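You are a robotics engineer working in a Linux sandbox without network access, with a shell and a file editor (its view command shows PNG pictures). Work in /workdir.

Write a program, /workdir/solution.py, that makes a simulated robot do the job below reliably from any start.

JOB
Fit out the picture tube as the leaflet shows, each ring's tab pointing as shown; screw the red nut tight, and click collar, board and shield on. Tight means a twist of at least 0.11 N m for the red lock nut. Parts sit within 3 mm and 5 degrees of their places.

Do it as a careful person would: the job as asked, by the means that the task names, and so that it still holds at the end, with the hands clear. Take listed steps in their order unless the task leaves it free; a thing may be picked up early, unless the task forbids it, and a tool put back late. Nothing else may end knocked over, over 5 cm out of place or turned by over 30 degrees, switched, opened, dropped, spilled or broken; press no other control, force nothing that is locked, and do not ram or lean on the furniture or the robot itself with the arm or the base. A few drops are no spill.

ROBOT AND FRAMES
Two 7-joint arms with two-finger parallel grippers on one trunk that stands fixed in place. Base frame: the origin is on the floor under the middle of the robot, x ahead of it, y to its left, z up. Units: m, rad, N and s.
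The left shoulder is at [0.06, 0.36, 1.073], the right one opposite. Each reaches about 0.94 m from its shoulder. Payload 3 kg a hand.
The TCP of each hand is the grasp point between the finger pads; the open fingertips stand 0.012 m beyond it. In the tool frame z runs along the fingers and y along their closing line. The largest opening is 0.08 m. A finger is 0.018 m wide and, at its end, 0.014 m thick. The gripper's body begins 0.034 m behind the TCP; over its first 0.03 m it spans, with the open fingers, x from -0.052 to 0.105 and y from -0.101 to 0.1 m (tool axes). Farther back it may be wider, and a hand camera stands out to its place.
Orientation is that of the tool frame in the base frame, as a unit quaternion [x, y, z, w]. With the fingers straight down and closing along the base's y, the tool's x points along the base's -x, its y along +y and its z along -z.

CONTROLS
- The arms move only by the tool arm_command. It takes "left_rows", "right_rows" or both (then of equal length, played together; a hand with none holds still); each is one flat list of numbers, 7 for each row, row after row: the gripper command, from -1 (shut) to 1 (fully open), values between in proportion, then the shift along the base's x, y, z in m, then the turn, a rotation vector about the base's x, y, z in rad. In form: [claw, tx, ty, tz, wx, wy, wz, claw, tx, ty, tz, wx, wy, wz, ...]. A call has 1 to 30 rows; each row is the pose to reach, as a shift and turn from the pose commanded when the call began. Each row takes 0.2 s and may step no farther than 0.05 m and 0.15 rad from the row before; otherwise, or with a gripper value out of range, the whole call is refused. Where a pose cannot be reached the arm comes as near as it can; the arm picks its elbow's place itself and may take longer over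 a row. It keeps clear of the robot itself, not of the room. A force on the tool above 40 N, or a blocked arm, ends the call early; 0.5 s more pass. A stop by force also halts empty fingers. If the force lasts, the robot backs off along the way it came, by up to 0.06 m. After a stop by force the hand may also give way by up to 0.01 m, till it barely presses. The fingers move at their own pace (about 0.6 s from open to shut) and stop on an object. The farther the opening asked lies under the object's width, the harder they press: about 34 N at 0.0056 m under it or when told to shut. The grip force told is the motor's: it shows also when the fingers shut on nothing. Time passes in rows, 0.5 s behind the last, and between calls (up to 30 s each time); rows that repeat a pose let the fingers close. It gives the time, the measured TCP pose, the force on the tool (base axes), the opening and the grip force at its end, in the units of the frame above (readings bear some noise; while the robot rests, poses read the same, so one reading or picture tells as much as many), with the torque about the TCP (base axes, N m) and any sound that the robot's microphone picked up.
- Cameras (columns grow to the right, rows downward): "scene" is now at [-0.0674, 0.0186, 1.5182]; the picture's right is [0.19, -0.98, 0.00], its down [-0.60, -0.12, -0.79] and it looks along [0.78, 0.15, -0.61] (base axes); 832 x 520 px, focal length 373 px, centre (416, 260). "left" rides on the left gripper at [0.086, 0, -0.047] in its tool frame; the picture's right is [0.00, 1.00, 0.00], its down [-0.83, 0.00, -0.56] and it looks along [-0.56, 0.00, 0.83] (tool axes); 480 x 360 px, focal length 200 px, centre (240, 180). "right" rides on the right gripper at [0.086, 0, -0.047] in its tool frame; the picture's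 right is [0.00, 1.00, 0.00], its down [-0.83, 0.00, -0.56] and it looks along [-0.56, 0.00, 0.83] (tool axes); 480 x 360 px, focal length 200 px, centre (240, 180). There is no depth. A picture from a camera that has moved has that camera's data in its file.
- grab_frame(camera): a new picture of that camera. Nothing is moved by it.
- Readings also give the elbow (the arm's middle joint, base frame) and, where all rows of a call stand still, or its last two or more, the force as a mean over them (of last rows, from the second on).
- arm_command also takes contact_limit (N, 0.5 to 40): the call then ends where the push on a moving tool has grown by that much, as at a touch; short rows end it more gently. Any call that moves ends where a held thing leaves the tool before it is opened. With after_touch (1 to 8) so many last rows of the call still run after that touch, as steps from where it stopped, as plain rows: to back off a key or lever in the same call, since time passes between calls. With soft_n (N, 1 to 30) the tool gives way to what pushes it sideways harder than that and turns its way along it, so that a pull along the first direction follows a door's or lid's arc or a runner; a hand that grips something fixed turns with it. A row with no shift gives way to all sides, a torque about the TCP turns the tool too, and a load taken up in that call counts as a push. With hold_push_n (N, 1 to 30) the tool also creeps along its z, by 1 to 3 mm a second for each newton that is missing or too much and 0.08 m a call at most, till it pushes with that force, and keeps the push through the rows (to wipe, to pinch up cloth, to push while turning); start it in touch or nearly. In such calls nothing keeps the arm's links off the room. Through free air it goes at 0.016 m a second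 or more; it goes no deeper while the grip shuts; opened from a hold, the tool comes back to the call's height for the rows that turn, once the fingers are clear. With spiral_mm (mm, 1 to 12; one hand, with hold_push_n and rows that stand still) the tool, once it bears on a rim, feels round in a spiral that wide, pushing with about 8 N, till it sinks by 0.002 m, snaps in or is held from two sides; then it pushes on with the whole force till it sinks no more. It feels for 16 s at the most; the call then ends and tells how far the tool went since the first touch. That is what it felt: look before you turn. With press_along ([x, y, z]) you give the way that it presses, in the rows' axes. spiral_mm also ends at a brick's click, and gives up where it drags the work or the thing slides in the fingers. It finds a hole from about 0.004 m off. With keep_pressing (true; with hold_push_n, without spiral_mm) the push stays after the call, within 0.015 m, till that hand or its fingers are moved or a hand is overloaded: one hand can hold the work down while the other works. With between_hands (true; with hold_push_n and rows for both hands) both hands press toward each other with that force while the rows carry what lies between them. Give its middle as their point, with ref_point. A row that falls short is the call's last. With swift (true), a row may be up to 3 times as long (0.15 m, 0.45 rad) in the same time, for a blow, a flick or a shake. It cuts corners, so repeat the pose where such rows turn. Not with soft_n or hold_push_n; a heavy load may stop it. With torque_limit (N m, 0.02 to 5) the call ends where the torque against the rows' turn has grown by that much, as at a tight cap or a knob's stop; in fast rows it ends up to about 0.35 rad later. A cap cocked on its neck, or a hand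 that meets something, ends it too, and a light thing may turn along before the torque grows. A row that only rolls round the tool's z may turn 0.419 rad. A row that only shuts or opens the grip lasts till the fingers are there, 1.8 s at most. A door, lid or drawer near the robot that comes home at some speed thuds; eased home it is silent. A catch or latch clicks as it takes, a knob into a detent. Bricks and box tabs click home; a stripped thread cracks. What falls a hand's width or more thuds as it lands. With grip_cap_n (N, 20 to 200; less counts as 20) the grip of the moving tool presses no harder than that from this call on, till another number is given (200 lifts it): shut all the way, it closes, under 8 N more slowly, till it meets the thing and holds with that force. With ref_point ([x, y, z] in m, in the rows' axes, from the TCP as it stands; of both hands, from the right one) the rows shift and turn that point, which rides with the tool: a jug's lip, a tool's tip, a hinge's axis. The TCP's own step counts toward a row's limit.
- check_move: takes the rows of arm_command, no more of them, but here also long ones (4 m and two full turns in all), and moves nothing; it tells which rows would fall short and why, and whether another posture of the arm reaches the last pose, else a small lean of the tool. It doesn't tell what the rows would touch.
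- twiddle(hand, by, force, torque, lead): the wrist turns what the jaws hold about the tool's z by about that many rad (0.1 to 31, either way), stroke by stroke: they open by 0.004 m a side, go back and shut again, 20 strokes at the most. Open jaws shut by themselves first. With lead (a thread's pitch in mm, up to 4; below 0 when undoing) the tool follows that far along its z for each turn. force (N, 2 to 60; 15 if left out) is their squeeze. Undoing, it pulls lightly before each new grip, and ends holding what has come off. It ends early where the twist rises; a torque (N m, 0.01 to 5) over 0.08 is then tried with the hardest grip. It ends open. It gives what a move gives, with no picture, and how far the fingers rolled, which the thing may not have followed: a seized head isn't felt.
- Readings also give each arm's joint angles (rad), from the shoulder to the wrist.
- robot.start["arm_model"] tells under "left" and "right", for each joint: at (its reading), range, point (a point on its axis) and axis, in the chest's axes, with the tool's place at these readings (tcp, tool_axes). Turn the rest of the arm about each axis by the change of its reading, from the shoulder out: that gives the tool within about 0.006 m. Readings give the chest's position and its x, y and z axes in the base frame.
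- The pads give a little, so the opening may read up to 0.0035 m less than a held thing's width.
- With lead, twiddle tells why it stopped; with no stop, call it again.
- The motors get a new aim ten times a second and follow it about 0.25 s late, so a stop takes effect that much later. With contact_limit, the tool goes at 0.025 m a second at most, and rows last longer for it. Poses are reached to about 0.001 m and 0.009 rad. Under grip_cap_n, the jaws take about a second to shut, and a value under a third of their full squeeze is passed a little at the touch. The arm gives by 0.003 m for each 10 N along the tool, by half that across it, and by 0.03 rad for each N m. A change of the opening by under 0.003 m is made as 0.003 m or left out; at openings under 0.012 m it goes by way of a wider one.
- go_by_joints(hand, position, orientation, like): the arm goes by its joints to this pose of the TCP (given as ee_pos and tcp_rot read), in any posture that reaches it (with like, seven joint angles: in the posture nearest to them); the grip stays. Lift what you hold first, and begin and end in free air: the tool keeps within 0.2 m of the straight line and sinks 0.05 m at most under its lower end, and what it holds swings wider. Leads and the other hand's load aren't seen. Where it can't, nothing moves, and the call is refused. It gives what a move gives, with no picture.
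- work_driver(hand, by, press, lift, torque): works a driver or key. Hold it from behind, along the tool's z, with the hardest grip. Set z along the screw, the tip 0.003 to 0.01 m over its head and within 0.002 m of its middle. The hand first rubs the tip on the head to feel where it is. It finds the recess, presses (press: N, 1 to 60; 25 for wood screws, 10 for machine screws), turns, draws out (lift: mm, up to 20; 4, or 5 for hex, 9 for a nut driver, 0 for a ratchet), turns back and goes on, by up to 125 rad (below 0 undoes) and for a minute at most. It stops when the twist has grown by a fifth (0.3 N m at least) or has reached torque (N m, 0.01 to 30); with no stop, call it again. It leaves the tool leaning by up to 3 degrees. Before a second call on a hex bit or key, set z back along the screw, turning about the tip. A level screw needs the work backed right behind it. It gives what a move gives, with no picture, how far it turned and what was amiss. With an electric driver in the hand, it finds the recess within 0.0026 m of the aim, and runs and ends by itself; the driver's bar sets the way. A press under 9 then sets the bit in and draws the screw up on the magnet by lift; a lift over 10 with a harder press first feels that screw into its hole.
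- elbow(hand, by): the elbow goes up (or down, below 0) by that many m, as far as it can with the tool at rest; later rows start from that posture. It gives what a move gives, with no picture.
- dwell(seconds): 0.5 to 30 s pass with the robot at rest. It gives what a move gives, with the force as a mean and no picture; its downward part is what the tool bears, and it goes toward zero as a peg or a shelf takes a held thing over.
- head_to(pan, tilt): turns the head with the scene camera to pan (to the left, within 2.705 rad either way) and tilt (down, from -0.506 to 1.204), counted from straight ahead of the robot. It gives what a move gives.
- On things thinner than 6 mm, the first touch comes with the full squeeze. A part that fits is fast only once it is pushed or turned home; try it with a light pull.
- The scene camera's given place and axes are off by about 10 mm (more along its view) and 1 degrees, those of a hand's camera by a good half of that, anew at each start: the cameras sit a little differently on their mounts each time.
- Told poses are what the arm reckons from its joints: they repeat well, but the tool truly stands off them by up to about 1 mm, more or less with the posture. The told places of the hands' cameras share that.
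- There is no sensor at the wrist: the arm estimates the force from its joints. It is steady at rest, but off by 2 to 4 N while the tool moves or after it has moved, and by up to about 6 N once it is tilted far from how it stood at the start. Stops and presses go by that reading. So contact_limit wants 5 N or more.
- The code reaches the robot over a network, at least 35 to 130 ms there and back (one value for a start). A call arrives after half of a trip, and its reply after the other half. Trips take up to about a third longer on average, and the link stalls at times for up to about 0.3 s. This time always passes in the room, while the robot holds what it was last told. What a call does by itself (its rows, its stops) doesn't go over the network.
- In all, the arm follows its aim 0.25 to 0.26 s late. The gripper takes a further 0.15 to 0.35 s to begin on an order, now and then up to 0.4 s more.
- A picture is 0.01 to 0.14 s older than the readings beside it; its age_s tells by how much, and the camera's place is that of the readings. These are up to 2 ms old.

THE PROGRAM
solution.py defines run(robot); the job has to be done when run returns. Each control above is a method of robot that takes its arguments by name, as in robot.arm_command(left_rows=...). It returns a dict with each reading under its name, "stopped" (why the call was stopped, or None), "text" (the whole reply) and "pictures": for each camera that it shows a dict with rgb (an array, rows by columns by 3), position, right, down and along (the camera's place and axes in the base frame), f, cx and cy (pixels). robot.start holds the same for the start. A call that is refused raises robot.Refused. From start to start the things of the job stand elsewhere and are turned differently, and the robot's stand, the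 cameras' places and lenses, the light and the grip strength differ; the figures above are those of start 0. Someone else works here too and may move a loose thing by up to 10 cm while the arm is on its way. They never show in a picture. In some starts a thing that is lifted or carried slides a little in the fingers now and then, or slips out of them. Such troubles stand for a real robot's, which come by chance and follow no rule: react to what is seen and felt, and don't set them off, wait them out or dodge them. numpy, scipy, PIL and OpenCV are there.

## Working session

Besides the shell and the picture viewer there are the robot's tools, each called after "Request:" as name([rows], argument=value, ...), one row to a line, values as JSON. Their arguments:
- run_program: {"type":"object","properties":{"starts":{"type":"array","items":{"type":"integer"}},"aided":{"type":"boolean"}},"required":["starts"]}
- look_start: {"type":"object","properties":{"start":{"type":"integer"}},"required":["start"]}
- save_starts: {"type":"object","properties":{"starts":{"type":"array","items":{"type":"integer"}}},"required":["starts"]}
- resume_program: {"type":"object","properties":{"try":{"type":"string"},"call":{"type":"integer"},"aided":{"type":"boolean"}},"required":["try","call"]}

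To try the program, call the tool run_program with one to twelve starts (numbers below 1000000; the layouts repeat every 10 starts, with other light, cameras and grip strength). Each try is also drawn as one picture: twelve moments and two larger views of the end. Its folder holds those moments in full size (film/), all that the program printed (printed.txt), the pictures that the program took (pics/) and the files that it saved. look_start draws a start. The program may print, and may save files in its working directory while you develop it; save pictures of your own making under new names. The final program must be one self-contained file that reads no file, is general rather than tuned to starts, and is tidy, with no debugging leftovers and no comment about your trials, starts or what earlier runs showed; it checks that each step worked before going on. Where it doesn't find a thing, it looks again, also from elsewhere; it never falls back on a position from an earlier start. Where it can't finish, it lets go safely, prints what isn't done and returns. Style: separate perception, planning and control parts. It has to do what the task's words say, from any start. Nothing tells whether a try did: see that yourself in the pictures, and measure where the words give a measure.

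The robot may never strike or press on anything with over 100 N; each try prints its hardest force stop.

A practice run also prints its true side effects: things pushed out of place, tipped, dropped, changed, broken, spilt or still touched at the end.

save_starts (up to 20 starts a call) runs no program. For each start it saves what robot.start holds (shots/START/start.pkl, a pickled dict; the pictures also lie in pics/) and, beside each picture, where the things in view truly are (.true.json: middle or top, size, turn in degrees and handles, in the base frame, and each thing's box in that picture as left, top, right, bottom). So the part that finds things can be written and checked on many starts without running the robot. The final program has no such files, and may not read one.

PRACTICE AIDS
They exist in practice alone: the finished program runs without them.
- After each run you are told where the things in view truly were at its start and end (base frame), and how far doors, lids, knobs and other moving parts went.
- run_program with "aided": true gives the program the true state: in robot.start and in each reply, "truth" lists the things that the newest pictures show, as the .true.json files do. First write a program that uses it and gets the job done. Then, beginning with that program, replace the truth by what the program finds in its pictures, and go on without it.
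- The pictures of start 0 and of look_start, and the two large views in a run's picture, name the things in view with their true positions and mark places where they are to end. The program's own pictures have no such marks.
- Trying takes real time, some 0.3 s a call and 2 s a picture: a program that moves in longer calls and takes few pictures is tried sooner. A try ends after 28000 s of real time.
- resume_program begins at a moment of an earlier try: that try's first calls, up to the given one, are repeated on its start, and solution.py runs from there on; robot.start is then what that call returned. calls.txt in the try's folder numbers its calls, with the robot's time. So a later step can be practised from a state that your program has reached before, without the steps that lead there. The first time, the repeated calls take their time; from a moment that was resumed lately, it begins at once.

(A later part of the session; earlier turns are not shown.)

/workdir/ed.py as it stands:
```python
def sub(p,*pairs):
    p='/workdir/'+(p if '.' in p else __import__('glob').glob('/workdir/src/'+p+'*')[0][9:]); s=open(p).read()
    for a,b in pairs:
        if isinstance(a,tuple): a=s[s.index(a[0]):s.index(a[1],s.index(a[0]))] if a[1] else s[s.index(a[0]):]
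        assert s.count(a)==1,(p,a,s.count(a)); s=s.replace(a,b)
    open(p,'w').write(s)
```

View /workdir/v/a.png

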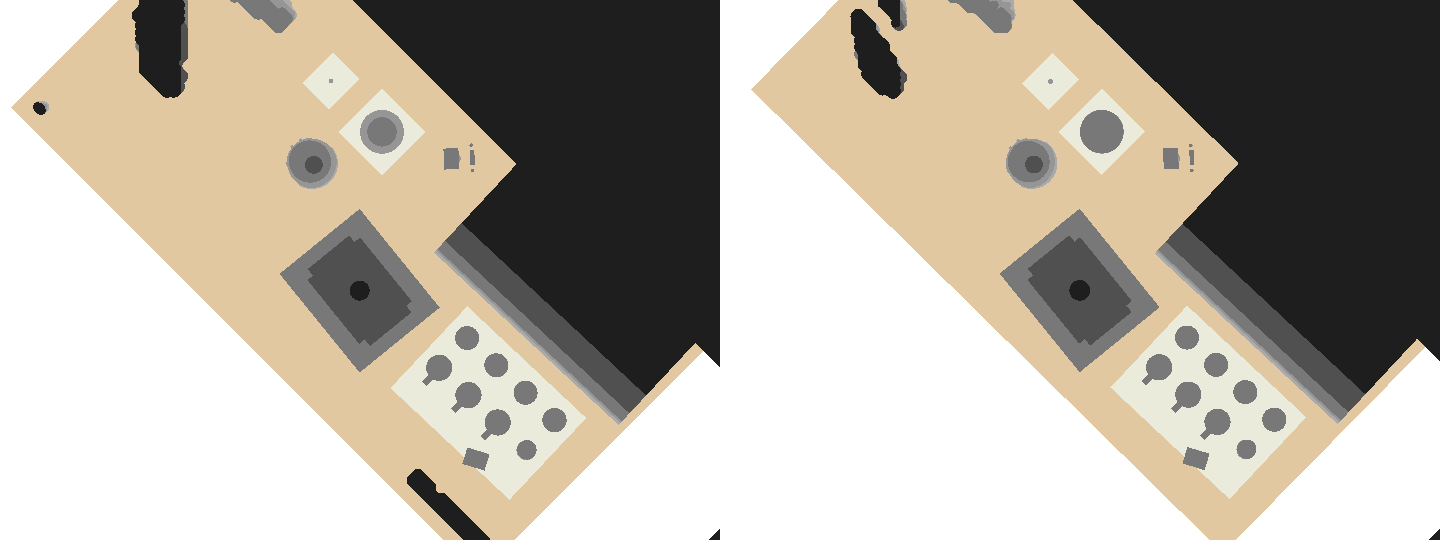

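```bash
cd /workdir && ls && wc -l src/*.py && cat off.py && cat /tmp/e1.py | head -60
```

```text
ba.py
base.py
base2.py
build.sh
cal.pkl
cal004.pkl
colours.pkl
ctx.sh
dbg.py
dlog.py
drop.py
drops.py
ed.py
errs.py
exp.py
held.py
kin.py
lg.py
lib.py
mk.sh
mkdrop.sh
mkres.py
off.py
pics
runs
shots
slides.py
solution.py
src
src_bak_ctx8
start0
t.py
t_board.py
t_cal.py
t_drop.py
t_far.py
t_fing.py
t_full.py
t_held.py
t_plan.py
t_rest.py
t_sim.py
t_stand.py
t_survey.py
t_tab.py
t_top.py
t_tt.py
t_tube.py
t_why.py
t_yoke.py
tabsets.pkl
tools.py
topv.py
tt.pkl
v
x.py
    32 src/00_head.py
   292 src/10_geometry.py
    90 src/20_parts.py
   265 src/30_camera.py
   207 src/32_fit.py
   301 src/34_search.py
    74 src/40_scene.py
   100 src/42_tracking.py
    85 src/50_kinematics.py
   168 src/52_grasps.py
   372 src/54_planner.py
   160 src/60_control.py
   515 src/70_job.py
  2661 total
"offline replay helpers"
import glob, pickle, numpy as np, lib
from lib import *
from tools import grid, save, up, overlay
np.set_printoptions(precision=2, suppress=True, linewidth=200)
def D(run,s): return glob.glob('/workdir/runs/%03d_start%d'%(run,s))[0]
def P(d,n): return pickle.load(open(f'{d}/{n}.pkl','rb'))
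def V(d,n,st=None):
    p,h,tool,gap,truth=P(d,'v%03d'%n); v=View(p,h,tool,gap); v.truth=truth; v.n=n
    if st:
        c=Calibration(); c.mount=st['mount']; c.tint=st['tint']; c.correct(v)
    return v
class FakeRobot:
    class Refused(Exception): pass
    def __init__(s,d): s.start=P(d,'start')
def job_at(d,st):
    j=Job(FakeRobot(d)); j.calibration.mount=st['mount']; j.calibration.tint=st['tint']
    sc=j.scene=Scene(Area(*st['table'])); j.planner=Planner(sc,j.arms)
    for t,f,l in zip([sc.tube,sc.stands[0],*sc.parts,*sc.stands[1:]],st['frames'],st['lost']): t.frame,t.lost=f,l
    for p,l in zip(sc.parts,st['loose']):
        if not l: sc.mount(p)
    try:
        _,(corner,g),fx=P(d,'room'); c=Clutter.__new__(Clutter); c.corner,c.grid=corner,np.float64(g); sc.clutter=c
        sc.fixtures=[Body(Kind('leaflet',[Box(None,*np.c_[lo,hi]/MM)]),f) for f,lo,hi in fx]
    except FileNotFoundError: pass
    return j
TN = {'tube': 'picture tube', 'coil': 'blue degaussing coil', 'yoke': 'deflection yoke', 'purple ring': 'purple magnet ring', 'green ring': 'green magnet ring', 'yellow ring': 'yellow magnet ring', 'spacer': 'white spacer', 'nut': 'red lock nut', 'collar': 'steel neck collar', 'board': 'brown neck board', 'shield': 'tin shield', 'ring board': 'ring board'}
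def err(kind,frame,truth):
    T=[t for t in truth or [] if t['name']==TN[kind.name]]
    if not T or frame is None: return np.full(4,np.nan)
    m={'yoke':np.array([0,0,.035]),'tube':np.array([0,0,.108])}.get(kind.name,(kind.skin.min(0)+kind.skin.max(0))/2)
    c=apply(frame,m); t=min(T,key=lambda t:norm(t['centre']-c))
    return np.r_[(c-t['centre'])*1000, wrap(yaw_of(frame)-(t['yaw']-90)*DEG,kind.period)/DEG if kind.period else 0]
def steps(d,name): return [f.split('/')[-1][:-4] for f in sorted(glob.glob(f'{d}/{name}[0-9]*.pkl'))]

def add_stands(j,d):
    "find the rests in an old run's survey"
    st,(ns,ar,_)=P(d,steps(d,'find_things')[0]); j0=job_at(d,P(d,steps(d,'track_tube')[0])[0]); views=[V(d,n,st) for n in ns]
    find_things(j0.scene,j0.scene.stands,views,j0.scene.table)
    for a,b in zip(j.scene.stands,j0.scene.stands): a.frame,a.lost=b.frame,b.lost
    j.scene.clutter=Clutter(views,j.scene.table,j0.scene.others()+j.scene.fixtures)
from ed import sub
sub('42',('turned=kind is YOKE)','turned=kind in (YOKE, *RINGS))'),
(('def fitted_pose(','def misfit('),'''def fitted_pose(scene, part, goal, views):
    """Where a part that was brought to the tube has ended up, or None if it is not on the tube."""
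    kind, others = part.kind, scene.others(part)

    def fit(guess, side, rise, tilt, turn, favour=0.0):
        found = Fit(kind, views, guess, [side, side, rise, tilt, tilt, turn if kind.period else 0.1 * DEG], others=others)
        found.good &= kind is COIL or found.frame[2, 3] > goal[2, 3] - 4 * MM
        return found.merit + found.good + favour, found
    play = 3 * MM if kind in (COIL, SHIELD) else 0.8 * MM
    lean = min(10 * DEG, 8 * MM / kind.radius) if kind in (COIL, BOARD, SHIELD) else 1 * DEG
    fits = [fit(goal, play / 2, 1.5 * MM, 0.7 * DEG, 5 * DEG, 0.1)]
    fits += [fit(raised(goal, height), play, 5 * MM, lean, 15 * DEG) for height in (8 * MM, 20 * MM, 34 * MM)]
    if kind in THIN:  # it may hang askew on the sleeve's top
        fits.append(fit(raised(goal, THREAD_START - part.seat[2, 3]), 2 * MM, 2 * MM, 15 * DEG, 15 * DEG, -0.1))
    if kind in RINGS:  # its tab may point anywhere
        turned = turned_to_mark(kind, max(fits, key=lambda pair: pair[0])[1].frame, views, others)
        fits.append(fit(turned, play / 2, 1.5 * MM, 0.7 * DEG, 5 * DEG))
    best = max(fits, key=lambda pair: pair[0])[1]
    return best.frame if best.good else None


'''))
sub('52',('''    def likeness(self, other):
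        """1 for the same grasp, a half for one that closes along the same line, else 0."""
        alike = abs(wrap(self.yaw - other.yaw, np.pi)) < 25 * DEG and norm(self.site - other.site) < 15 * MM
        return (alike + (self is other)) / 2
''','''    def cost_for(self, part):
        """The cost, which grows each time that this grasp has missed the part, or one along the same line."""
        alike = [other for other in part.misses
                 if abs(wrap(self.yaw - other.yaw, np.pi)) < 25 * DEG and norm(self.site - other.site) < 15 * MM]
        return self.cost + 1.25 * (len(alike) + alike.count(self))
'''),
('''        return shifted(roll @ shifted(tool, -site), site)
''','''        return shifted(roll @ shifted(tool, -site), site)

    def cost_for(self, part):
        """A hold on the low side of a leaning ring would lever it against what it leans on."""
        return super().cost_for(part) + 400 * max(-part.frame[2, :2] @ self.site[:2], 0)
'''))
sub('54',('''        costs = [grasp.cost + 2.5 * sum(map(grasp.likeness, part.misses)) for grasp in grasps]
''','''        costs = [grasp.cost_for(part) for grasp in grasps]
'''))
sub('70',(('    def find(self, thing):','    def gauge_tube('),'''    def find(self, thing):
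        """Looks for a lost thing: on the tube and round its last place first, then all over the table.

        At times the first two are passed over, lest something there be taken for it again and again.
        Returns whether it has turned up in its seat.
        """
        scene, near_neck = self.scene, False
        thing.searches += 1
        if thing.frame is not None:
            place = thing.frame[:3, 3]
            arm, area = self.nearest_arm(place), scene.table.around(place, 0.16)
            near_neck = thing.seat is not None and norm((place - scene.tube.frame[:3, 3])[:2]) < 0.05
            if near_neck and not thing.misses and self.inspect(arm, thing):
                return True
            if thing.lost and thing.searches % 3:
                review(scene, [view for turn, pitch in ((-35, 15), (35, 25))
```

```bash
cd /workdir && cat src/34_search.py
```

```text
PLAIN = 1.15  # the merit of a fit that leaves no doubt


class Area:
    """A level rectangle: the pose of its middle and half its sizes along x and y."""

    def __init__(self, frame, half):
        self.frame, self.half = frame, np.asarray(half, float)

    @property
    def level(self):
        return self.frame[2, 3]

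    def inset(self, points):
        """How far inside the rectangle's edges points lie, as seen from above."""
        return (self.half - np.abs(apply(inverse(self.frame), points)[..., :2])).min(-1)

    def around(self, point, reach):
        return Area(placed_at(self.frame, np.r_[point[:2], self.level]), (reach, reach))


class TopView:
    """Views merged into pictures of an area from straight above, at any height over it."""

    def __init__(self, views, area, cell):
        self.views, self.cell, self.layers = views, cell, {}
        self.corner = area.frame @ pose((*-area.half, 0))
        self.size = tuple(np.ceil(2 * area.half / cell).astype(int) + 1)

    def place(self, column, row):
        return apply(self.corner, self.cell * np.stack([column, row, 0 * row], -1))

    def warp(self, view, image, height):
        """A view's image as it falls on the level at `height`."""
        grid = self.corner @ [[self.cell, 0, 0], [0, self.cell, 0], [0, 0, height], [0, 0, 1]]
        lens = np.array([[view.focal, 0, view.centre[0]], [0, view.focal, view.centre[1]], [0, 0, 1]])
        matrix = lens @ (inverse(view.camera) @ grid)[:3]
        depth = matrix[2, 0] * np.arange(self.size[0]) + matrix[2, 1] * np.arange(self.size[1])[:, None] + matrix[2, 2]
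        warped = cv2.warpPerspective(image, matrix, self.size, flags=cv2.INTER_LINEAR | cv2.WARP_INVERSE_MAP)
        return warped * (depth > 0.03)

    def layer(self, colour, height):
        """The match with a colour at that height; nearer and steeper views count for more."""
        step = round(height / (4 * MM))
        if (colour, step) not in self.layers:
            total, weights = 0, 1e-9
            for view in self.views:
                weight = view.steepness ** 6 / np.float32(view.eye[2] - self.corner[2, 3]) ** 4
                total = total + self.warp(view, view.colour(colour) * weight, step * 4 * MM)
                weights = weights + self.warp(view, weight, step * 4 * MM)
            self.layers[colour, step] = np.float32(total / weights)
        return self.layers[colour, step]

    def candidates(self, kind, lifts):
        """Yields upright poses for a part at one of the `lifts` with their scores, best first."""
        margin = int(np.ceil((1.06 * kind.radius + 5 * MM) / self.cell)) + 1
        ticks = np.arange(-margin, margin + 0.1, 0.5) * self.cell
        rays = unit(np.dstack([*np.meshgrid(ticks, ticks), np.full((len(ticks),) * 2, -20.0)]))
        samples = colour_samples(kind, np.eye(4), 20 * UP, rays, ticks[1] - ticks[0])
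        yaws = spread(0, kind.period, min(15 * DEG, 2.5 * self.cell / kind.radius))
        best, choice = np.full(self.size[::-1], -9.0, np.float32), np.zeros(self.size[::-1], int)
        options = list(itertools.product(lifts, yaws))
        for number, (lift, yaw) in enumerate(options):
            score = np.zeros_like(best)
            for colour, (points, weights) in samples.items():
                points = apply(upright(UP * lift, yaw), points)
                cells = np.round(points[:, :2] / self.cell).astype(int).clip(-margin, margin) + margin
                bands = np.round((points[:, 2] - lift) / (4 * self.cell))
                for band in np.unique(bands):
                    kernel, mine = np.zeros((2 * margin + 1,) * 2, np.float32), bands == band
                    np.add.at(kernel, (cells[mine, 1], cells[mine, 0]), weights[mine])
                    score += cv2.filter2D(self.layer(colour, points[mine, 2].mean()), -1, kernel)
            choice[score > best] = number
            best = np.maximum(best, score)
        while best.max() > 0.1:
            row, column = np.unravel_index(best.argmax(), best.shape)
            lift, yaw = options[choice[row, column]]
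            yield self.corner @ upright((column * self.cell, row * self.cell, lift), yaw), best[row, column]
            cv2.circle(best, (int(column), int(row)), int(0.8 * kind.radius / self.cell), -9.0, -1)


def amid_wood(views, points):
    """Which points have wood round them in the views that show them."""
    wood, seen = 0, 0
    for view in views:
        pixels, mask = view.project(points)[0], np.float32(view.steepness > 0.3)
        wood = wood + sample(cv2.blur(view.colour("table") * mask, (41, 41)), pixels)
        seen = seen + sample(cv2.blur(mask, (41, 41)), pixels)
    return wood > 0.2 * seen


def find_table(views, points):
    """The table top: the wooden rectangle on the level where most feature points lie, or None."""
    heights = np.sort(points[amid_wood(views, points), 2])
    if len(heights) < 8:
        return None
    counts = np.searchsorted(heights, heights + 0.025) - np.arange(len(heights))
    level = heights[counts.argmax() + counts.max() // 5]
    top = TopView(views, Area(pose((0.7, 0, level)), (0.7, 1.1)), 5 * MM)
    wood = ndimage.binary_opening(top.layer("table", 0) > 0.6, np.ones((3, 3)))
    labels, count = ndimage.label(ndimage.binary_dilation(wood, iterations=6))
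    if not count:
        return None
    wood &= labels == np.bincount(labels[labels > 0]).argmax()
    cells, rim = (top.place(*np.nonzero(mask)[::-1]) for mask in (wood, wood & ~ndimage.binary_erosion(wood)))

    def straightness(frame):
        offsets = (rim @ frame[:3, :2] + 3) / top.cell
        return sum((ndimage.gaussian_filter1d(np.bincount(np.int32(row * 4)) * 1.0, 4) ** 2).sum() for row in offsets.T)
    yaw = yaw_of(max((upright(UP * level, yaw) for yaw in np.arange(0, 90, 0.5) * DEG), key=straightness))
    boxes = []
    for frame in (upright(UP * level, yaw), upright(UP * level, yaw - np.pi / 2)):
        low, high = np.quantile(cells @ frame[:3, :2], (0.005, 0.995), axis=0)
        boxes.append(Area(frame @ pose((*(low + high) / 2, 0)), (high - low) / 2))
    table = min(boxes, key=lambda box: box.half[0])
    return Area(shifted(table.frame, grain_height(views, table) * UP), table.half + 5 * MM)


def grain_height(views, area):
    """The height over an area at which the wood's grain agrees best between the views."""
    top, heights = TopView(views, area, 2.5 * MM), np.arange(-14, 8.1, 2) * MM
    grains = []
    for view in views:
        grey = np.log(view.smooth.sum(2) + 0.05)
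        wood = cv2.erode(np.float32(view.colour("table") > 0.5) * view.steepness, np.ones((9, 9)))
        grains.append(np.clip(grey - cv2.GaussianBlur(grey, (0, 0), 3), -0.04, 0.04) * wood)
    agreement = []
    for height in heights:
        layers = np.array([top.warp(view, grain, height) for view, grain in zip(views, grains)])
        together, apart = (cv2.resize(sums, (5, 11), interpolation=cv2.INTER_AREA).ravel()
                           for sums in (layers.sum(0) ** 2, (layers ** 2).sum(0)))
        agreement.append(together / (apart + 1e-5))
    agreement = np.array(agreement).T
    best = agreement[:, 1:-1].argmax(1)
    before, peak, after = (agreement[np.arange(len(best)), best + k] for k in range(3))
    sharpness = 2 * peak - before - after
    levels = heights[best + 1] + (after - before) / np.maximum(sharpness, 1e-6) * MM
    clear = (peak > np.maximum(before, after)) & (sharpness >= np.median(sharpness))
    return np.quantile(levels[clear], 0.3) if clear.any() else 0.0


def best_views(views, point, count):
    """The views that show a point from nearest by."""
    def distance(view):
        pixel, depth = view.project(point)
        shown = depth > 0.03 and np.abs(pixel - view.centre).max() < 400 and sample(view.steepness, pixel) > 0
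        return norm(point - view.eye) if shown else np.inf
    return [view for view in sorted(views, key=distance)[:count] if np.isfinite(distance(view))]


def turned_to_mark(kind, frame, views, others):
    """A ring's or the yoke's pose, turned so that its front lies where its tab or terminal shows.

    If no view shows that mark, the front is put on the side that is seen least.
    """
    bearings = np.arange(72) * 5 * DEG
    outward = heading(bearings)
    if kind is YOKE:
        colour, points, normals = "tan", 26.5 * MM * outward + 28 * MM * UP, outward
    else:
        colour, points, normals = kind.shape[0].colour, 30 * MM * outward + kind.height * UP, UP
    points, normals = apply(frame, points), normals @ frame[:3, :3].T
    shown, weights = np.full(72, 0.3), np.ones(72)
    for view in views:
        pixels, depth = view.project(points)
        rays = unit(points - view.eye)
        weight = (np.maximum(-(rays * normals).sum(1) - 0.15, 0) / depth) ** 2 * (sample(view.steepness, pixels) > 0)
        weight *= cast(others, view.eye, rays)[0] > norm(points - view.eye)
        shown, weights = shown + weight * sample(view.colour(colour), pixels), weights + weight
    evidence = ndimage.gaussian_filter1d(shown / weights, 3 if kind is YOKE else 1.5, mode="wrap")
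    return frame @ upright((0, 0, 0), bearings[evidence.argmax()])


def measure(kind, views, guess, slack, others=(), turned=False):
    """Fits a loose thing that lies within about `slack` of a guess, level or leaning.

    `turned` says that the guess may be turned quite wrongly.
    """
    turn, lean = np.clip(2 * slack / kind.radius, 2 * DEG, 15 * DEG), min(10 * DEG, 6 * MM / kind.radius)
    fits = []
    for yaw in (0.0, *kind.mistakes) if turned else (0.0,):
        start = guess @ upright((0, 0, 0), yaw)
        fits.append(Fit(kind, views, upright(start[:3, 3], yaw_of(start)),
                        [slack, slack, min(slack, 4 * MM), 0.2 * DEG, 0.2 * DEG, turn], others=others))
        if kind.name != TUBE.name and kind not in STANDS:
            fits.append(Fit(kind, views, start, [slack, slack, slack, lean, lean, turn], others=others))
            fits[-1].merit -= 0.06
    fit = max(fits, key=lambda fit: fit.merit)
    if turned and kind in (YOKE, *RINGS):
        guess = turned_to_mark(kind, fit.frame, views, others)
        lean = 3 * DEG if tilt_of(guess) > 1 * DEG else 0.2 * DEG
        fit = Fit(kind, views, guess, [2 * MM] * 3 + [lean, lean, min(turn, 5 * DEG)], others=others, search=False)
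    return fit


def steeply_leaning(fit, level):
    """A poor fit of a small part, or else a plain one in which the part leans steeply on something."""
    start = upright(np.r_[fit.frame[:2, 3], level + 0.014], yaw_of(fit.frame))
    fits = [measure(fit.kind, fit.views, nudged(start, np.r_[0, 0, 0, 42 * DEG * heading(bearing * DEG)]), 5 * MM,
                    fit.others, turned=True) for bearing in range(0, 360, 45)]
    return max([fit, *(other for other in fits if other.merit > PLAIN)], key=lambda fit: fit.merit)


def search(kind, views, area, others=(), taken=(), count=1):
    """The `count` best fits of a kind of part in an area, away from the `taken` bodies."""
    cell = max(2 * MM, round(kind.radius / 20, 3))
    small = kind.height < 10 * MM and kind is not COIL
    lifts = (4 * MM, 16 * MM) if small else (0.0,)
    fits, scores = [], []
    for frame, score in TopView(views, area, cell).candidates(kind, lifts):
        if any((body.distance(apply(frame, kind.skin)) < -2 * MM).mean() > 0.4 * small or
               norm(body.frame[:3, 3] - frame[:3, 3]) < 15 * MM for body in taken):
            continue
        enough = len(scores) >= count and (score < 0.6 * scores[count - 1] or len(scores) >= count + 3)
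        if enough and (kind not in STANDS or len(scores) > 15 or any(fit.good for fit in fits)):
            break
        scores.append(score)
        near = best_views(views, frame[:3, 3], 4)
        if near:
            fits.append(measure(kind, near, frame, max(4 * MM, cell), others, turned=True))
    if small and sum(fit.merit > PLAIN for fit in fits) < count:
        fits[:3] = [fit if fit.merit > PLAIN else steeply_leaning(fit, area.level) for fit in fits[:3]]
    return sorted((fit for fit in fits if fit.good), key=lambda fit: -fit.merit)[:count]


def silhouettes(view, bodies):
    """1 where a view shows one of the bodies, or nearly."""
    mask = np.zeros_like(view.steepness)
    for body in bodies:
        for solid in body.kind.shape:
            pixels, depth = view.project(apply(body.frame, solid.edges(UP, 8 * MM)[0]))
            if depth.min() > 0.03:
                hull = cv2.convexHull(np.int32(pixels))
                cv2.fillConvexPoly(mask, hull, 1)
                cv2.polylines(mask, [hull], True, 1, 5)
    return mask


def find_leaflet(views, points, table, bodies):
    """The leaflet as a sloping slab through the feature points over the table, or None."""
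    points = points[(points[:, 2] > table.level + 0.02) & (table.inset(points) > 0)]
    if len(points) < 15:
        return None
    triples = points[np.random.default_rng(0).integers(len(points), size=(600, 3))]
    normals = unit(np.cross(triples[:, 1] - triples[:, 0], triples[:, 2] - triples[:, 0]))
    on = np.abs(np.einsum("tpi,ti->tp", points - triples[:, :1], normals)) < 4 * MM
    on &= (np.abs(np.abs(normals[:, 2]) - 0.55) < 0.35)[:, None]
    points = points[on[on.sum(1).argmax()]]
    if len(points) < 15:
        return None
    normal = np.linalg.svd(points - points.mean(0), full_matrices=False)[2][2]
    normal, along = normal * np.sign(normal[2]), unit(np.cross(UP, normal * np.sign(normal[2])))
    frame = np.eye(4)
    frame[:3] = np.c_[along, np.cross(normal, along), normal, points.mean(0)]
    frame = frame @ pose((0, (table.level - frame[2, 3]) / frame[2, 1], 0))
    sideways = np.arange(-100, 101) * 4 * MM
    grid = apply(frame, np.dstack(np.meshgrid(sideways, np.arange(0.01, 0.12, 0.01), 0)))
    paper, weights = 0, 0.1
    for view in views:
        pixels = view.project(grid)[0]
        weight = sample(view.steepness * (1 - silhouettes(view, bodies)), pixels)
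        paper, weights = paper + (weight * (1 - sample(view.colour("wood"), pixels))).sum(0), weights + weight.sum(0)
    runs = ndimage.label((paper / weights > 0.6) & (table.inset(grid[0]) > 0))[0]
    if not runs.any():
        return None
    ends = sideways[runs == np.bincount(runs[runs > 0]).argmax()][[0, -1]] / MM
    return Body(Kind("leaflet", [Box(None, ends, (0, 320), (-200, 2))]), frame)


class Clutter:
    """Whatever else stands on the table, as a grid of distances to it.

    Space counts as free where two views look through it at bare wood or at a known body.
    Tall things are taken to overhang at the top.
    """

    CELL = 8 * MM

    def __init__(self, views, table, bodies):
        top = TopView(views, table, self.CELL)
        levels, free = np.arange(0, 0.28, self.CELL), 0
        for view in views:
            wood = cv2.morphologyEx(cv2.medianBlur(view.colour("wood"), 3), cv2.MORPH_OPEN, np.ones((5, 5)))
            clear = np.maximum(wood > 0.5, silhouettes(view, bodies)) * view.open
            free += np.array([top.warp(view, clear, level) > 0.7 for level in levels])
        heights = self.CELL * (np.cumsum(free >= 2, 0) == 0).sum(0)
        heights *= table.inset(top.place(*np.meshgrid(*map(np.arange, top.size)))) > 0.025
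        heights *= ndimage.binary_opening(heights > 0, np.ones((2, 2)))
        tall = ndimage.binary_opening(heights > 0.14, np.ones((2, 2)))
        overhang = (ndimage.distance_transform_edt(~tall) * self.CELL < 0.045) & tall.any()
        solid = (levels[:, None, None] < heights) | (overhang & (levels > 0.14)[:, None, None])
        solid[0, -1, -1] = True
        self.corner, self.grid = top.corner, (ndimage.distance_transform_edt(~solid) - 1) * self.CELL

    def distance(self, points):
        cells = apply(inverse(self.corner), points)[:, ::-1] / self.CELL
        inside = np.clip(cells, 0, np.subtract(self.grid.shape, 1))
        near, beyond = ndimage.map_coordinates(self.grid, inside.T, order=1), norm(cells - inside) * self.CELL
        return np.where(beyond > 0, np.hypot(np.maximum(near, 0), beyond), near)
```

```bash
cd /workdir && cat src/54_planner.py
```

```text
def line(start, end, step=0.04, winding=0):
    """The rows from one tool pose to another; `winding` adds full turns to the shortest way round."""
    (yaw, lean), (end_yaw, end_lean) = yaw_and_lean(start), yaw_and_lean(end)
    shift, turn = end[:3, 3] - start[:3, 3], wrap(end_yaw - yaw) + 2 * np.pi * winding
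    count = int(max(norm(shift) / step, np.hypot(1.05 * turn, norm(end_lean - lean)) / 0.14)) + 1
    return [tool_pose(start[:3, 3] + k * shift, yaw + k * turn, lean + k * (end_lean - lean))
            for k in np.arange(1, count + 1) / count]


class Planner:
    """Chooses grasps, viewpoints and ways that keep the arms in reach and clear of the scene."""

    def __init__(self, scene, arms):
        self.scene, self.arms = scene, arms

    def clearances(self, centres, radii, without=None):
        """For each row of spheres, how far each sphere stays over the floor and from all else."""
        points = centres.reshape(-1, 3)
        over = (points[:, 2] - self.scene.floor(points)).reshape(centres.shape[:2]) - radii
        apart = self.scene.distance(points, without, np.tile(radii, len(centres)) + 0.03)
        return over, apart.reshape(centres.shape[:2]) - radii

    def rest_pose(self, arm):
        """Where an idle hand waits."""
        return tool_pose(np.r_[arm.chain.shoulder[:2] + (0.34, 0), self.scene.table.level + 0.33])

    def rate(self, arm, tools, gaps, without=None, lifts=(0.0, 0.05), costs=0.0, most=150):
        """The cost of each tool pose with the way up from it; infinite if out of reach or in collision.

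        Only the `most` poses that are easiest to reach are looked at closely.
        """
        tools = np.asarray(tools)
        costs, gaps = np.array(np.broadcast_to(costs, len(tools))), np.broadcast_to(gaps, len(tools))
        wrists = tools[:, :3, 3] - 0.2 * tools[:, :3, 2]
        costs[norm(wrists - arm.chain.shoulder) > 0.82] = np.inf
        for other in self.arms:
            costs[(norm(wrists[:, :2] - self.rest_pose(other)[:2, 3]) < 0.3) & (other is not arm)] = np.inf
        wanted = np.where(Chain.RADII > 0.02, 20 * MM, 7 * MM)
        for lift in lifts:
            chosen = np.flatnonzero(np.isfinite(costs))
            if len(chosen):
                joints, strain = arm.chain.solve(raised(tools[chosen], lift))
                costs[chosen] += strain / len(lifts)
                best = np.argsort(costs[chosen])[:most]
                costs[np.delete(chosen, best)] = np.inf
                chosen, joints = chosen[best], joints[best]
                over, apart = self.clearances(arm.chain.spheres(joints, gaps[chosen]), Chain.RADII, without)
                crowding = 3 * np.maximum(1 - apart / wanted, 0).max(1) ** 2
                clear = (apart.min(1) > 0.7 * MM) & ((over - 3 * MM * (Chain.RADII > 0)).min(1) > -0.3 * MM)
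                costs[chosen] += np.where(clear, crowding, np.inf)
        return costs

    def resting(self, part):
        """A part's pose, lifted out of the floor if it was seen slightly too low."""
        skin = np.r_[apply(part.frame, part.kind.skin), [part.frame[:3, 3]]]
        return raised(part.frame, np.clip((self.scene.floor(skin) - skin[:, 2]).max(), 0, 4 * MM))

    def release_pose(self, kind, goal, grasp_tool):
        """The tool pose at which a part bound for its seat `goal` is let go."""
        tool = goal @ grasp_tool
        lowest = self.scene.tube.frame[2, 3] + (0.087 if kind is COIL else LOWEST_OVER_NECK)
        if kind is NUT:
            tool = raised(tool, self.scene.tube.frame[2, 3] + THREAD_START - goal[2, 3])
        return raised(tool, max(lowest - tool[2, 3], 0))

    def hover_height(self, kind, seat):
        """How far over its seat a part is lined up."""
        top = self.scene.tube.frame[2, 3] + self.scene.tube.kind.height
        return top - seat[2, 3] + {COIL: 0.055, YOKE: 0.02}.get(kind, 0.012)

    def _transfers(self, arm, part, goals, fitting, goal_costs=0.0):
        """The ways in which an arm can bring a part to one of the `goals`."""
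        frame, grasps = self.resting(part), grasps_for(part.kind, fitting)
        costs = [grasp.cost_for(part) for grasp in grasps]
        costs = self.rate(arm, [grasp.start(frame) for grasp in grasps], [grasp.opening for grasp in grasps],
                          part, costs=costs, most=400 if fitting else 1200)
        best = [i for i in np.argsort(costs)[:60 if fitting else 14] if np.isfinite(costs[i])]
        pairs = list(itertools.product([grasps[i] for i in best], goals))
        if not pairs:
            return []
        costs = np.add.outer(costs[best] + 0.4 * arm.parked, np.broadcast_to(goal_costs, len(goals))).ravel()
        costs += [0.15 * abs(wrap(yaw_of(goal) - yaw_of(frame))) for _, goal in pairs]
        tools = [self.release_pose(part.kind, goal, grasp.tool) if fitting else goal @ grasp.tool for grasp, goal in pairs]
        lift = self.hover_height(part.kind, goals[0]) + 0.015 if fitting else 0.05  # with some reach to spare
        lift -= tools[0][2, 3] - (goals[0] @ pairs[0][0].tool)[2, 3]
        gaps = [grasp.width + 6 * MM if fitting else grasp.opening for grasp, _ in pairs]
        fall = 4 * MM if part.kind.height < 10 * MM and not fitting else 0.0  # the fingertips may land first
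        costs = self.rate(arm, tools, gaps, part, (fall, lift), costs, most=300)
        return [Transfer(arm, *pair, fitting, cost) for pair, cost in zip(pairs, costs) if np.isfinite(cost)]

    def fitting(self, part):
        """The best transfer of a part straight to its seat, or None."""
        turns = np.arange(0, 2 * np.pi - 0.01, part.kind.period or 20 * DEG)
        goals = [self.scene.seat_of(part) @ upright((0, 0, 0), turn) for turn in turns]
        transfers = [transfer for arm in self.arms for transfer in self._transfers(arm, part, goals, True)]
        return min(transfers, key=lambda transfer: transfer.cost, default=None)

    def free_spots(self, arm, part):
        """Poses on the table or the ring board at which an arm may set a part down, and their costs."""
        table, radius = self.scene.table, part.kind.shape[0].radii[0] if part.kind in RINGS else part.kind.radius
        points = apply(table.frame, np.array(list(itertools.product(*(spread(-h, h, 0.01) for h in table.half), [0]))))
        points = points[(table.inset(points) > radius + 0.02) & (apply(inverse(table.frame), points)[:, 0] < 0.06 - radius)]
        points[:, 2] = self.scene.floor(points)
        rim = [self.scene.floor(points + (radius + 3 * MM) * heading(angle)) for angle in np.arange(8) * np.pi / 4]
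        room = self.scene.distance(points + 6 * MM * UP, part) - radius
        fitter = min(self.arms, key=lambda other: norm(self.scene.tube.frame[:3, 3] - other.chain.shoulder))
        stretch, own = (norm(points[:, :2] - some.chain.shoulder[:2]) for some in (fitter, arm))
        costs = (2 * np.maximum(1 - room / 0.05, 0) ** 2 + 2 * norm(points - part.frame[:3, 3])
                 + 40 * np.maximum(stretch - 0.74, 0) + 10 * np.maximum(own - 0.76, 0))
        costs[(np.abs(rim - points[:, 2]).max(0) > MM) | (room < 6 * MM) | (stretch > 0.79) | (own > 0.88)] = np.inf
        spots = []
        while len(spots) < 24 and np.isfinite(costs.min()):
            best = costs.argmin()
            spots.append((points[best] + MM * UP, costs[best]))
            costs[norm(points - points[best]) < 0.025] = np.inf
        turns = yaw_of(part.frame) + np.arange(12) * 30 * DEG
        goals = [(upright(point, turn), cost) for point, cost in spots for turn in turns]
        if part.kind in RINGS and goals:
            tabs = np.array([apply(goal, np.array([32, 0, 2]) * MM) for goal, _ in goals])
            clear_of_plates = (tabs[:, 2] > table.level + PLATE) | (self.scene.off_plates(tabs) > 8 * MM)
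            goals = list(itertools.compress(goals, clear_of_plates & (self.scene.distance(tabs, part) > 12 * MM)))
        return [goal for goal, _ in goals], [cost for _, cost in goals]

    def shifting(self, part, sake=None):
        """The best transfer of a part to a free spot from where it can be fitted, or None.

        It may be shifted for the `sake` of another part, which then has to be free for fitting.
        """
        transfers = []
        for arm in self.arms:
            goals, costs = self.free_spots(arm, part)
            transfers += self._transfers(arm, part, goals, False, costs)
        frame, tried, found = part.frame, [], []
        for transfer in sorted(transfers, key=lambda transfer: transfer.cost):
            if len(tried) < (8 if found else 40) and not any(transfer.goal is goal for goal in tried):
                tried.append(transfer.goal)
                part.frame = transfer.goal
                sequel = self.fitting(sake or part)
                if sequel:
                    found.append((transfer.cost + sequel.cost, len(found), transfer))
        part.frame = frame
        return min(found)[2] if found else None

    def awkwardness(self, part, points):
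        """How hard a part would be to take at these points of the table: far off, or hemmed in."""
        stretch = np.min([norm(points[:, :2] - arm.chain.shoulder[:2]) for arm in self.arms], 0)
        room = self.scene.distance(points + 0.055 * UP, part, 0.2)
        return 30 * np.maximum(stretch - 0.74, 0) + 8 * np.maximum(1 - room / 0.13, 0) ** 2

    def dragging(self, part):
        """A Drag that brings a flat part to an easier place, or None."""
        if part.kind in (COIL, YOKE):
            return None
        foot = np.r_[part.frame[:2, 3], self.scene.table.level]
        shifts = np.array([length * heading(bearing * DEG)
                           for length in (0.02, 0.035, 0.05, 0.07, 0.1, 0.13) for bearing in range(0, 360, 12)])
        track = foot + np.multiply.outer(np.linspace(0, 1, 14), shifts)
        gain = self.awkwardness(part, foot[None]) - self.awkwardness(part, track[-1])
        points, skin = track.reshape(-1, 3), part.kind.skin
        for room, wanted in ((self.scene.distance(points + 12 * MM * UP, part), 0.9 * part.kind.radius),
                             (self.scene.off_plates(points), norm(skin[skin[:, 2] < PLATE, :2]).max() + 5 * MM)):
            squeeze = np.maximum(min(wanted, room[0]) - room.reshape(track.shape[:2]).min(0), 0) / wanted
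            gain -= np.where(squeeze < 0.4, 12 * squeeze ** 2, np.inf)
        useful = (gain > 0.3) & (self.scene.table.inset(track[-1]) > part.kind.radius)
        frame, found = self.resting(part), []
        top = apply(frame, UP * FLAT_TOPS.get(part.kind, part.kind.height))
        sites = apply(inverse(frame), top - 4 * MM * unit(shifts))  # behind the middle, lest the part tip
        slant = 2 * (1 + PRESSES[:, 2, 2])
        for arm in self.arms:
            starts = self.rate(arm, shifted(PRESSES, top), 0.0, part, (0.0, 0.04), slant, most=1500)
            drags = [Drag(arm, sites[j], PRESSES[i], shifts[j], turn * DEG, starts[i] - 2 * gain[j] + abs(turn) / 60)
                     for i in np.argsort(starts)[:8] if np.isfinite(starts[i])
                     for j in np.flatnonzero(useful) for turn in (0, -20, 20, -40, 40)]
            for share in (1.0, 0.5, 0.25, 0.75, 0.0):
                if drags:
                    tools = [drag.tool(apply(frame, drag.site), share) for drag in drags]
                    for drag, cost in zip(drags, self.rate(arm, tools, 0.0, part, (0.0,), most=3000)):
                        drag.cost += cost / 2
                    drags = [drag for drag in drags if np.isfinite(drag.cost)]
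            found += drags
        return min(found, key=lambda drag: drag.cost, default=None)

    def centring(self, coil):
        """A Drag that slides the coil to the middle of the tube's base, pressing where it sticks out."""
        shift = (self.scene.seat_of(coil) - coil.frame)[:3, 3] * [1, 1, 0]
        drags = []
        for site, along in zip(*COIL.shape[0].line(np.arange(0, 360, 10) * DEG)):
            outward = coil.frame[:3, :3] @ np.cross(along, UP)
            askew = 1 + unit(coil.frame[:3, :3] @ (site * [1, 1, 0])) @ unit(shift)
            for lean, side in itertools.product((10, 20, 30), (1, -1)):
                press = tool_pose((0, 0, 0), np.arctan2(*(side * outward[1::-1])), (0, side * lean * DEG))
                press = press @ pose((-side * 4 * MM, 0, -FINGERTIP - COIL.shape[0].radius))
                drags += [Drag(arm, site, press, shift, 0.0, 6 * askew + lean / 30) for arm in self.arms]
        for arm in self.arms:
            mine = [drag for drag in drags if drag.arm is arm]
            for drag, cost in zip(mine, self.rate(arm, [drag.start(coil.frame) for drag in mine], Drag.opening, coil)):
                drag.cost += cost
        best = min(drags, key=lambda drag: drag.cost)
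        if np.isinf(best.cost):
            raise Failed("no hand gets at the coil")
        return best

    def next_move(self, part):
        """The plan that brings a part to its seat, or else nearer to being fitted; None if there is none."""
        if part.kind in THIN and self.scene.height_on_neck(part) < DOWN:
            return None
        plan = self.fitting(part)
        if plan is None or part.misses:
            plan = min(filter(None, (plan, self.shifting(part))), key=lambda plan: plan.cost, default=None)
        if plan is None or not plan.fits and plan.cost > 6:
            return self.dragging(part) or plan
        return plan

    def still_good(self, part, plan):
        """Whether a plan can be carried out with the part where it is now known to lie."""
        gap = 0.0 if isinstance(plan, Drag) else plan.opening
        return self.rate(plan.arm, [plan.start(self.resting(part))], gap, part, (0.0, 0.04))[0] < max(plan.cost, 3) + 1

    def spot_for_load(self, arm):
        """A free pose on the table for the part that an arm holds, or else the one that it came from."""
        goals, costs = self.free_spots(arm, arm.load)
        if goals:
            tools = np.array(goals) @ inverse(arm.grip)
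            costs = self.rate(arm, tools, arm.gap + 12 * MM, arm.load, (2 * MM, 0.04), costs)
            if np.isfinite(costs.min()):
                return goals[costs.argmin()]
        return arm.taken_at @ arm.grip

    def feasible(self, arm, tool):
        """Whether an arm can bring what it holds to a tool pose, if only just."""
        joints, strain = arm.chain.solve(tool[None])
        apart = self.clearances(arm.chain.spheres(joints, arm.gap), Chain.RADII, arm.load)[1]
        return np.isfinite(strain[0]) and apart.min() > -3 * MM

    @staticmethod
    def carried(part, grip):
        """The grip to reckon with in placing a part: the coil is left to droop, as it levels out on landing."""
        if part.kind is not COIL:
            return grip
        level = pose(turn=(0, np.pi, 0))
        site = apply(inverse(grip), 7.8 * MM * UP)
        levelled = level @ upright(-7.8 * MM * UP, yaw_of(level @ grip)) @ pose(-site)
        return shifted(levelled, apply(grip - levelled, 5 * MM * UP) * [1, 1, 0])

    def wrench(self, nut):
        """The arm and the upright tool pose with which the nut is turned."""
        point = apply(self.scene.tube.frame, UP * (LOWEST_OVER_NECK + 4 * MM))
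        arm = min(self.arms, key=lambda arm: norm(point - arm.chain.shoulder))
        tools = np.array([tool_pose(point, yaw * DEG) for yaw in range(0, 360, 15)])
        roll = arm.chain.solve(tools)[0][:, 6] - (arm.chain.low[6] + arm.chain.high[6]) / 2
        costs = self.rate(arm, tools, 52 * MM, nut, costs=np.abs(roll))
        if np.isinf(costs.min()):
            raise Failed("no hand gets round the nut")
        return arm, tools[costs.argmin()]

    def pinch(self, ring, frame):
        """The arm and the tool pose whose fingers, in shutting, sweep a ring's tab to where `frame` has it."""
        grasps = [Grasp((32, 0, 2.1), yaw, lean, 9.4, 9.5) for yaw in (0, 180) for lean in range(-40, 41, 8)]
        options = []
        for arm in self.arms:
            costs = self.rate(arm, [frame @ grasp.tool for grasp in grasps], PINCH_OPENING, ring,
                              costs=[grasp.cost + 0.4 * arm.parked for grasp in grasps])
            options.append((costs.min(), arm, frame @ grasps[costs.argmin()].tool))
        cost, arm, tool = min(options, key=lambda option: option[0])
        if np.isinf(cost):
            raise Failed(f"no hand gets at the tab of the {ring.kind.name}")
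        return arm, tool

    def glances(self, arm, part, target, gap):
        """The poses from which a part is looked at on the way to a tool pose; the last lies right over that."""
        options = list(itertools.product((-35, 35, -20, 20, 0), (0.085, 0.06)))
        tools = [nudged(target, np.r_[UP * height, UP * turn * DEG]) for turn, height in options]
        costs = self.rate(arm, tools, gap, None, (0.0,), [-abs(turn) / 35 - 10 * height for turn, height in options])
        return [tools[costs.argmin()]] * bool(np.isfinite(costs.min())) + [raised(target, 0.04)]

    def viewpoint(self, arm, point, distance, bearing, pitch):
        """A tool pose from which the camera sees a point, as near as may be to the wish.

        The camera is to look along `bearing`, `pitch` away from straight down.
        """
        camera = arm.mount
        changes = np.array(list(itertools.product(np.arange(-6, 6) * 30, (-10, 0, 12, 24), (1, 1.2, 1.45, 1.75))))
        tools = []
        for turn, flatter, farther in changes:
            tool = tool_pose(point, bearing + turn * DEG, (0, np.arccos(camera[2, 2]) - pitch - flatter * DEG))
            tools.append(tool @ pose(-camera[:3, 3] - distance * farther * camera[:3, 2]))
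        costs = np.abs(changes[:, 0]) / 40 + np.abs(changes[:, 1]) / 25 + 3 * (changes[:, 2] - 1)
        costs = self.rate(arm, tools, arm.gap, arm.load, (-0.015, 0.02), costs, most=200)
        return tools[costs.argmin()] if np.isfinite(costs.min()) else None

    def untwisted(self, arm):
        """The posture with the elbow up, if the arm's elbow has swung aside and there is room to bring it back."""
        joints, strain = arm.chain.solve(arm.aim[None])
        path = np.linspace(arm.joints, joints[0], 5)
        spheres = arm.chain.spheres(path, arm.gap)
        room = np.minimum(*self.clearances(spheres, Chain.RADII))[:, :-1].min()
        swung = norm(spheres[0, -1] - spheres[-1, -1]) > 0.03
        return joints[0] if swung and room > 8 * MM and np.isfinite(strain[0]) and np.ptp(path, 0).max() < 1.2 else None

    def _load_points(self, arm):
        """Points of the held part in the tool frame, also as they would hang if it drooped."""
        if arm.load is None:
            return np.zeros((0, 3))
        skin = arm.load.kind.skin
        points = apply(arm.grip, skin[::len(skin) // 50 + 1])
        return np.r_[points, points + np.outer(0.25 * norm(points[:, :2]), UP)]

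    def _way_cost(self, arm, tools):
        """The cost of a way (the first pose is its start); infinite if it is blocked."""
        tools = np.array(tools)
        joints, strain = arm.chain.solve(tools)
        stretch = norm(tools[:3, :3, 3] - 0.2 * tools[:3, :3, 2] - arm.chain.shoulder)
        strain[:3] = np.where(np.isinf(strain[:3]) & (stretch <= max(stretch[0], 0.7)), 0, strain[:3])
        if np.isinf(strain).any() or np.abs(np.diff(joints, axis=0)).max() > 0.7:
            return np.inf
        load = self._load_points(arm)
        centres = np.concatenate([arm.chain.spheres(joints, max(arm.gap, arm.opening)),
                                  load @ tools[:, :3, :3].transpose(0, 2, 1) + tools[:, None, :3, 3]], 1)
        radii = np.r_[Chain.RADII, np.zeros(len(load))]
        clear = np.minimum(*self.clearances(centres, radii, arm.load)).min(1)
        for other in self.arms:
            if other is not arm:
                theirs = other.chain.spheres(other.joints[None], other.gap)[0]
                apart = norm(centres[:, radii > 0.01, None] - theirs[Chain.RADII > 0.01]) - Chain.RADII[Chain.RADII > 0.01]
                clear = np.minimum(clear, (apart.min(2) - radii[radii > 0.01]).min(1) - 0.02)
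        steps = np.arange(len(clear))
        ends = np.minimum(clear[0] + 4 * MM * steps, clear[-1] + 4 * MM * steps[::-1])
        if (clear < np.minimum(12 * MM, ends - 6 * MM)).any():
            return np.inf
        cost = len(tools) + 12 * (np.maximum(1 - clear / 0.03, 0) ** 2).sum() + 0.5 * strain.sum()
        if arm.load is not None:  # what may slip is carried over the table, well within its edges
            cost += 60 * np.maximum(0.1 - self.scene.table.inset((tools @ arm.grip)[:, :3, 3]), 0).sum()
        return cost

    def _detour(self, arm, tool, height, pull, side=0.0, rise=1.0, lean=1.0):
        """Two stops that lead away from a tool pose.

        The first lies the share `rise` of the way up to `height` over the table.  The second lies at
        that height, drawn in toward the shoulder and to the `side`, with that share of the lean.
        """
        climb = max(self.scene.table.level + height - tool[2, 3], 0)
        inward = unit((arm.chain.shoulder - tool[:3, 3]) * [1, 1, 0])
        tools = shifted(np.tile(raised(tool, rise * climb), (10, 1, 1)), np.outer(np.arange(10) * 0.02, inward))
        first = tools[np.argmin(arm.chain.solve(tools)[1] + 0.3 * np.arange(10))]
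        position = first[:3, 3] + (1 - rise) * climb * UP + pull * inward + side * np.cross(UP, inward)
        yaw, tilt = yaw_and_lean(tool)
        return [first, tool_pose(position, yaw, lean * tilt)]

    def way(self, arm, goal):
        """Rows that take an arm from where it is to a tool pose through free air."""
        start = arm.aim
        joints = arm.chain.solve(np.array([start, goal]))[0]
        turn = wrap(yaw_and_lean(goal)[0] - yaw_and_lean(start)[0])
        winding = round((np.diff(joints[:, 0] - joints[:, 6])[0] * arm.chain.axes[0, 2] - turn) / (2 * np.pi))
        plain = [[option] * 2 for option in itertools.product((0.0, 0.12, 0.2, 0.27, 0.33, 0.39), (0.0, 0.1))]
        random = np.random.default_rng(0).uniform((0.1, -0.03, -0.12, 0, 0), (0.42, 0.2, 0.12, 1, 1), (400, 2, 5))
        best, best_cost = None, np.inf
        for number, (leave, arrive) in enumerate([*plain, *random]):
            if best and number % 40 == len(plain) and best_cost < len(best) + 0.2 * number + 12:
                break
            stops = [start, *self._detour(arm, start, *leave), *self._detour(arm, goal, *arrive)[::-1], goal]
            rows = [row for leg, (first, second) in enumerate(zip(stops, stops[1:]))
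                    if leg == 2 or norm(step_between(first, second)) > 1e-6
                    for row in line(first, second, winding=winding * (leg == 2))]
            cost = self._way_cost(arm, [start, *rows]) if len(rows) < best_cost else np.inf
            if cost < best_cost:
                best, best_cost = rows, cost
        if best is None:
            raise Failed(f"the {arm.hand} arm has no free way")
        return best
```

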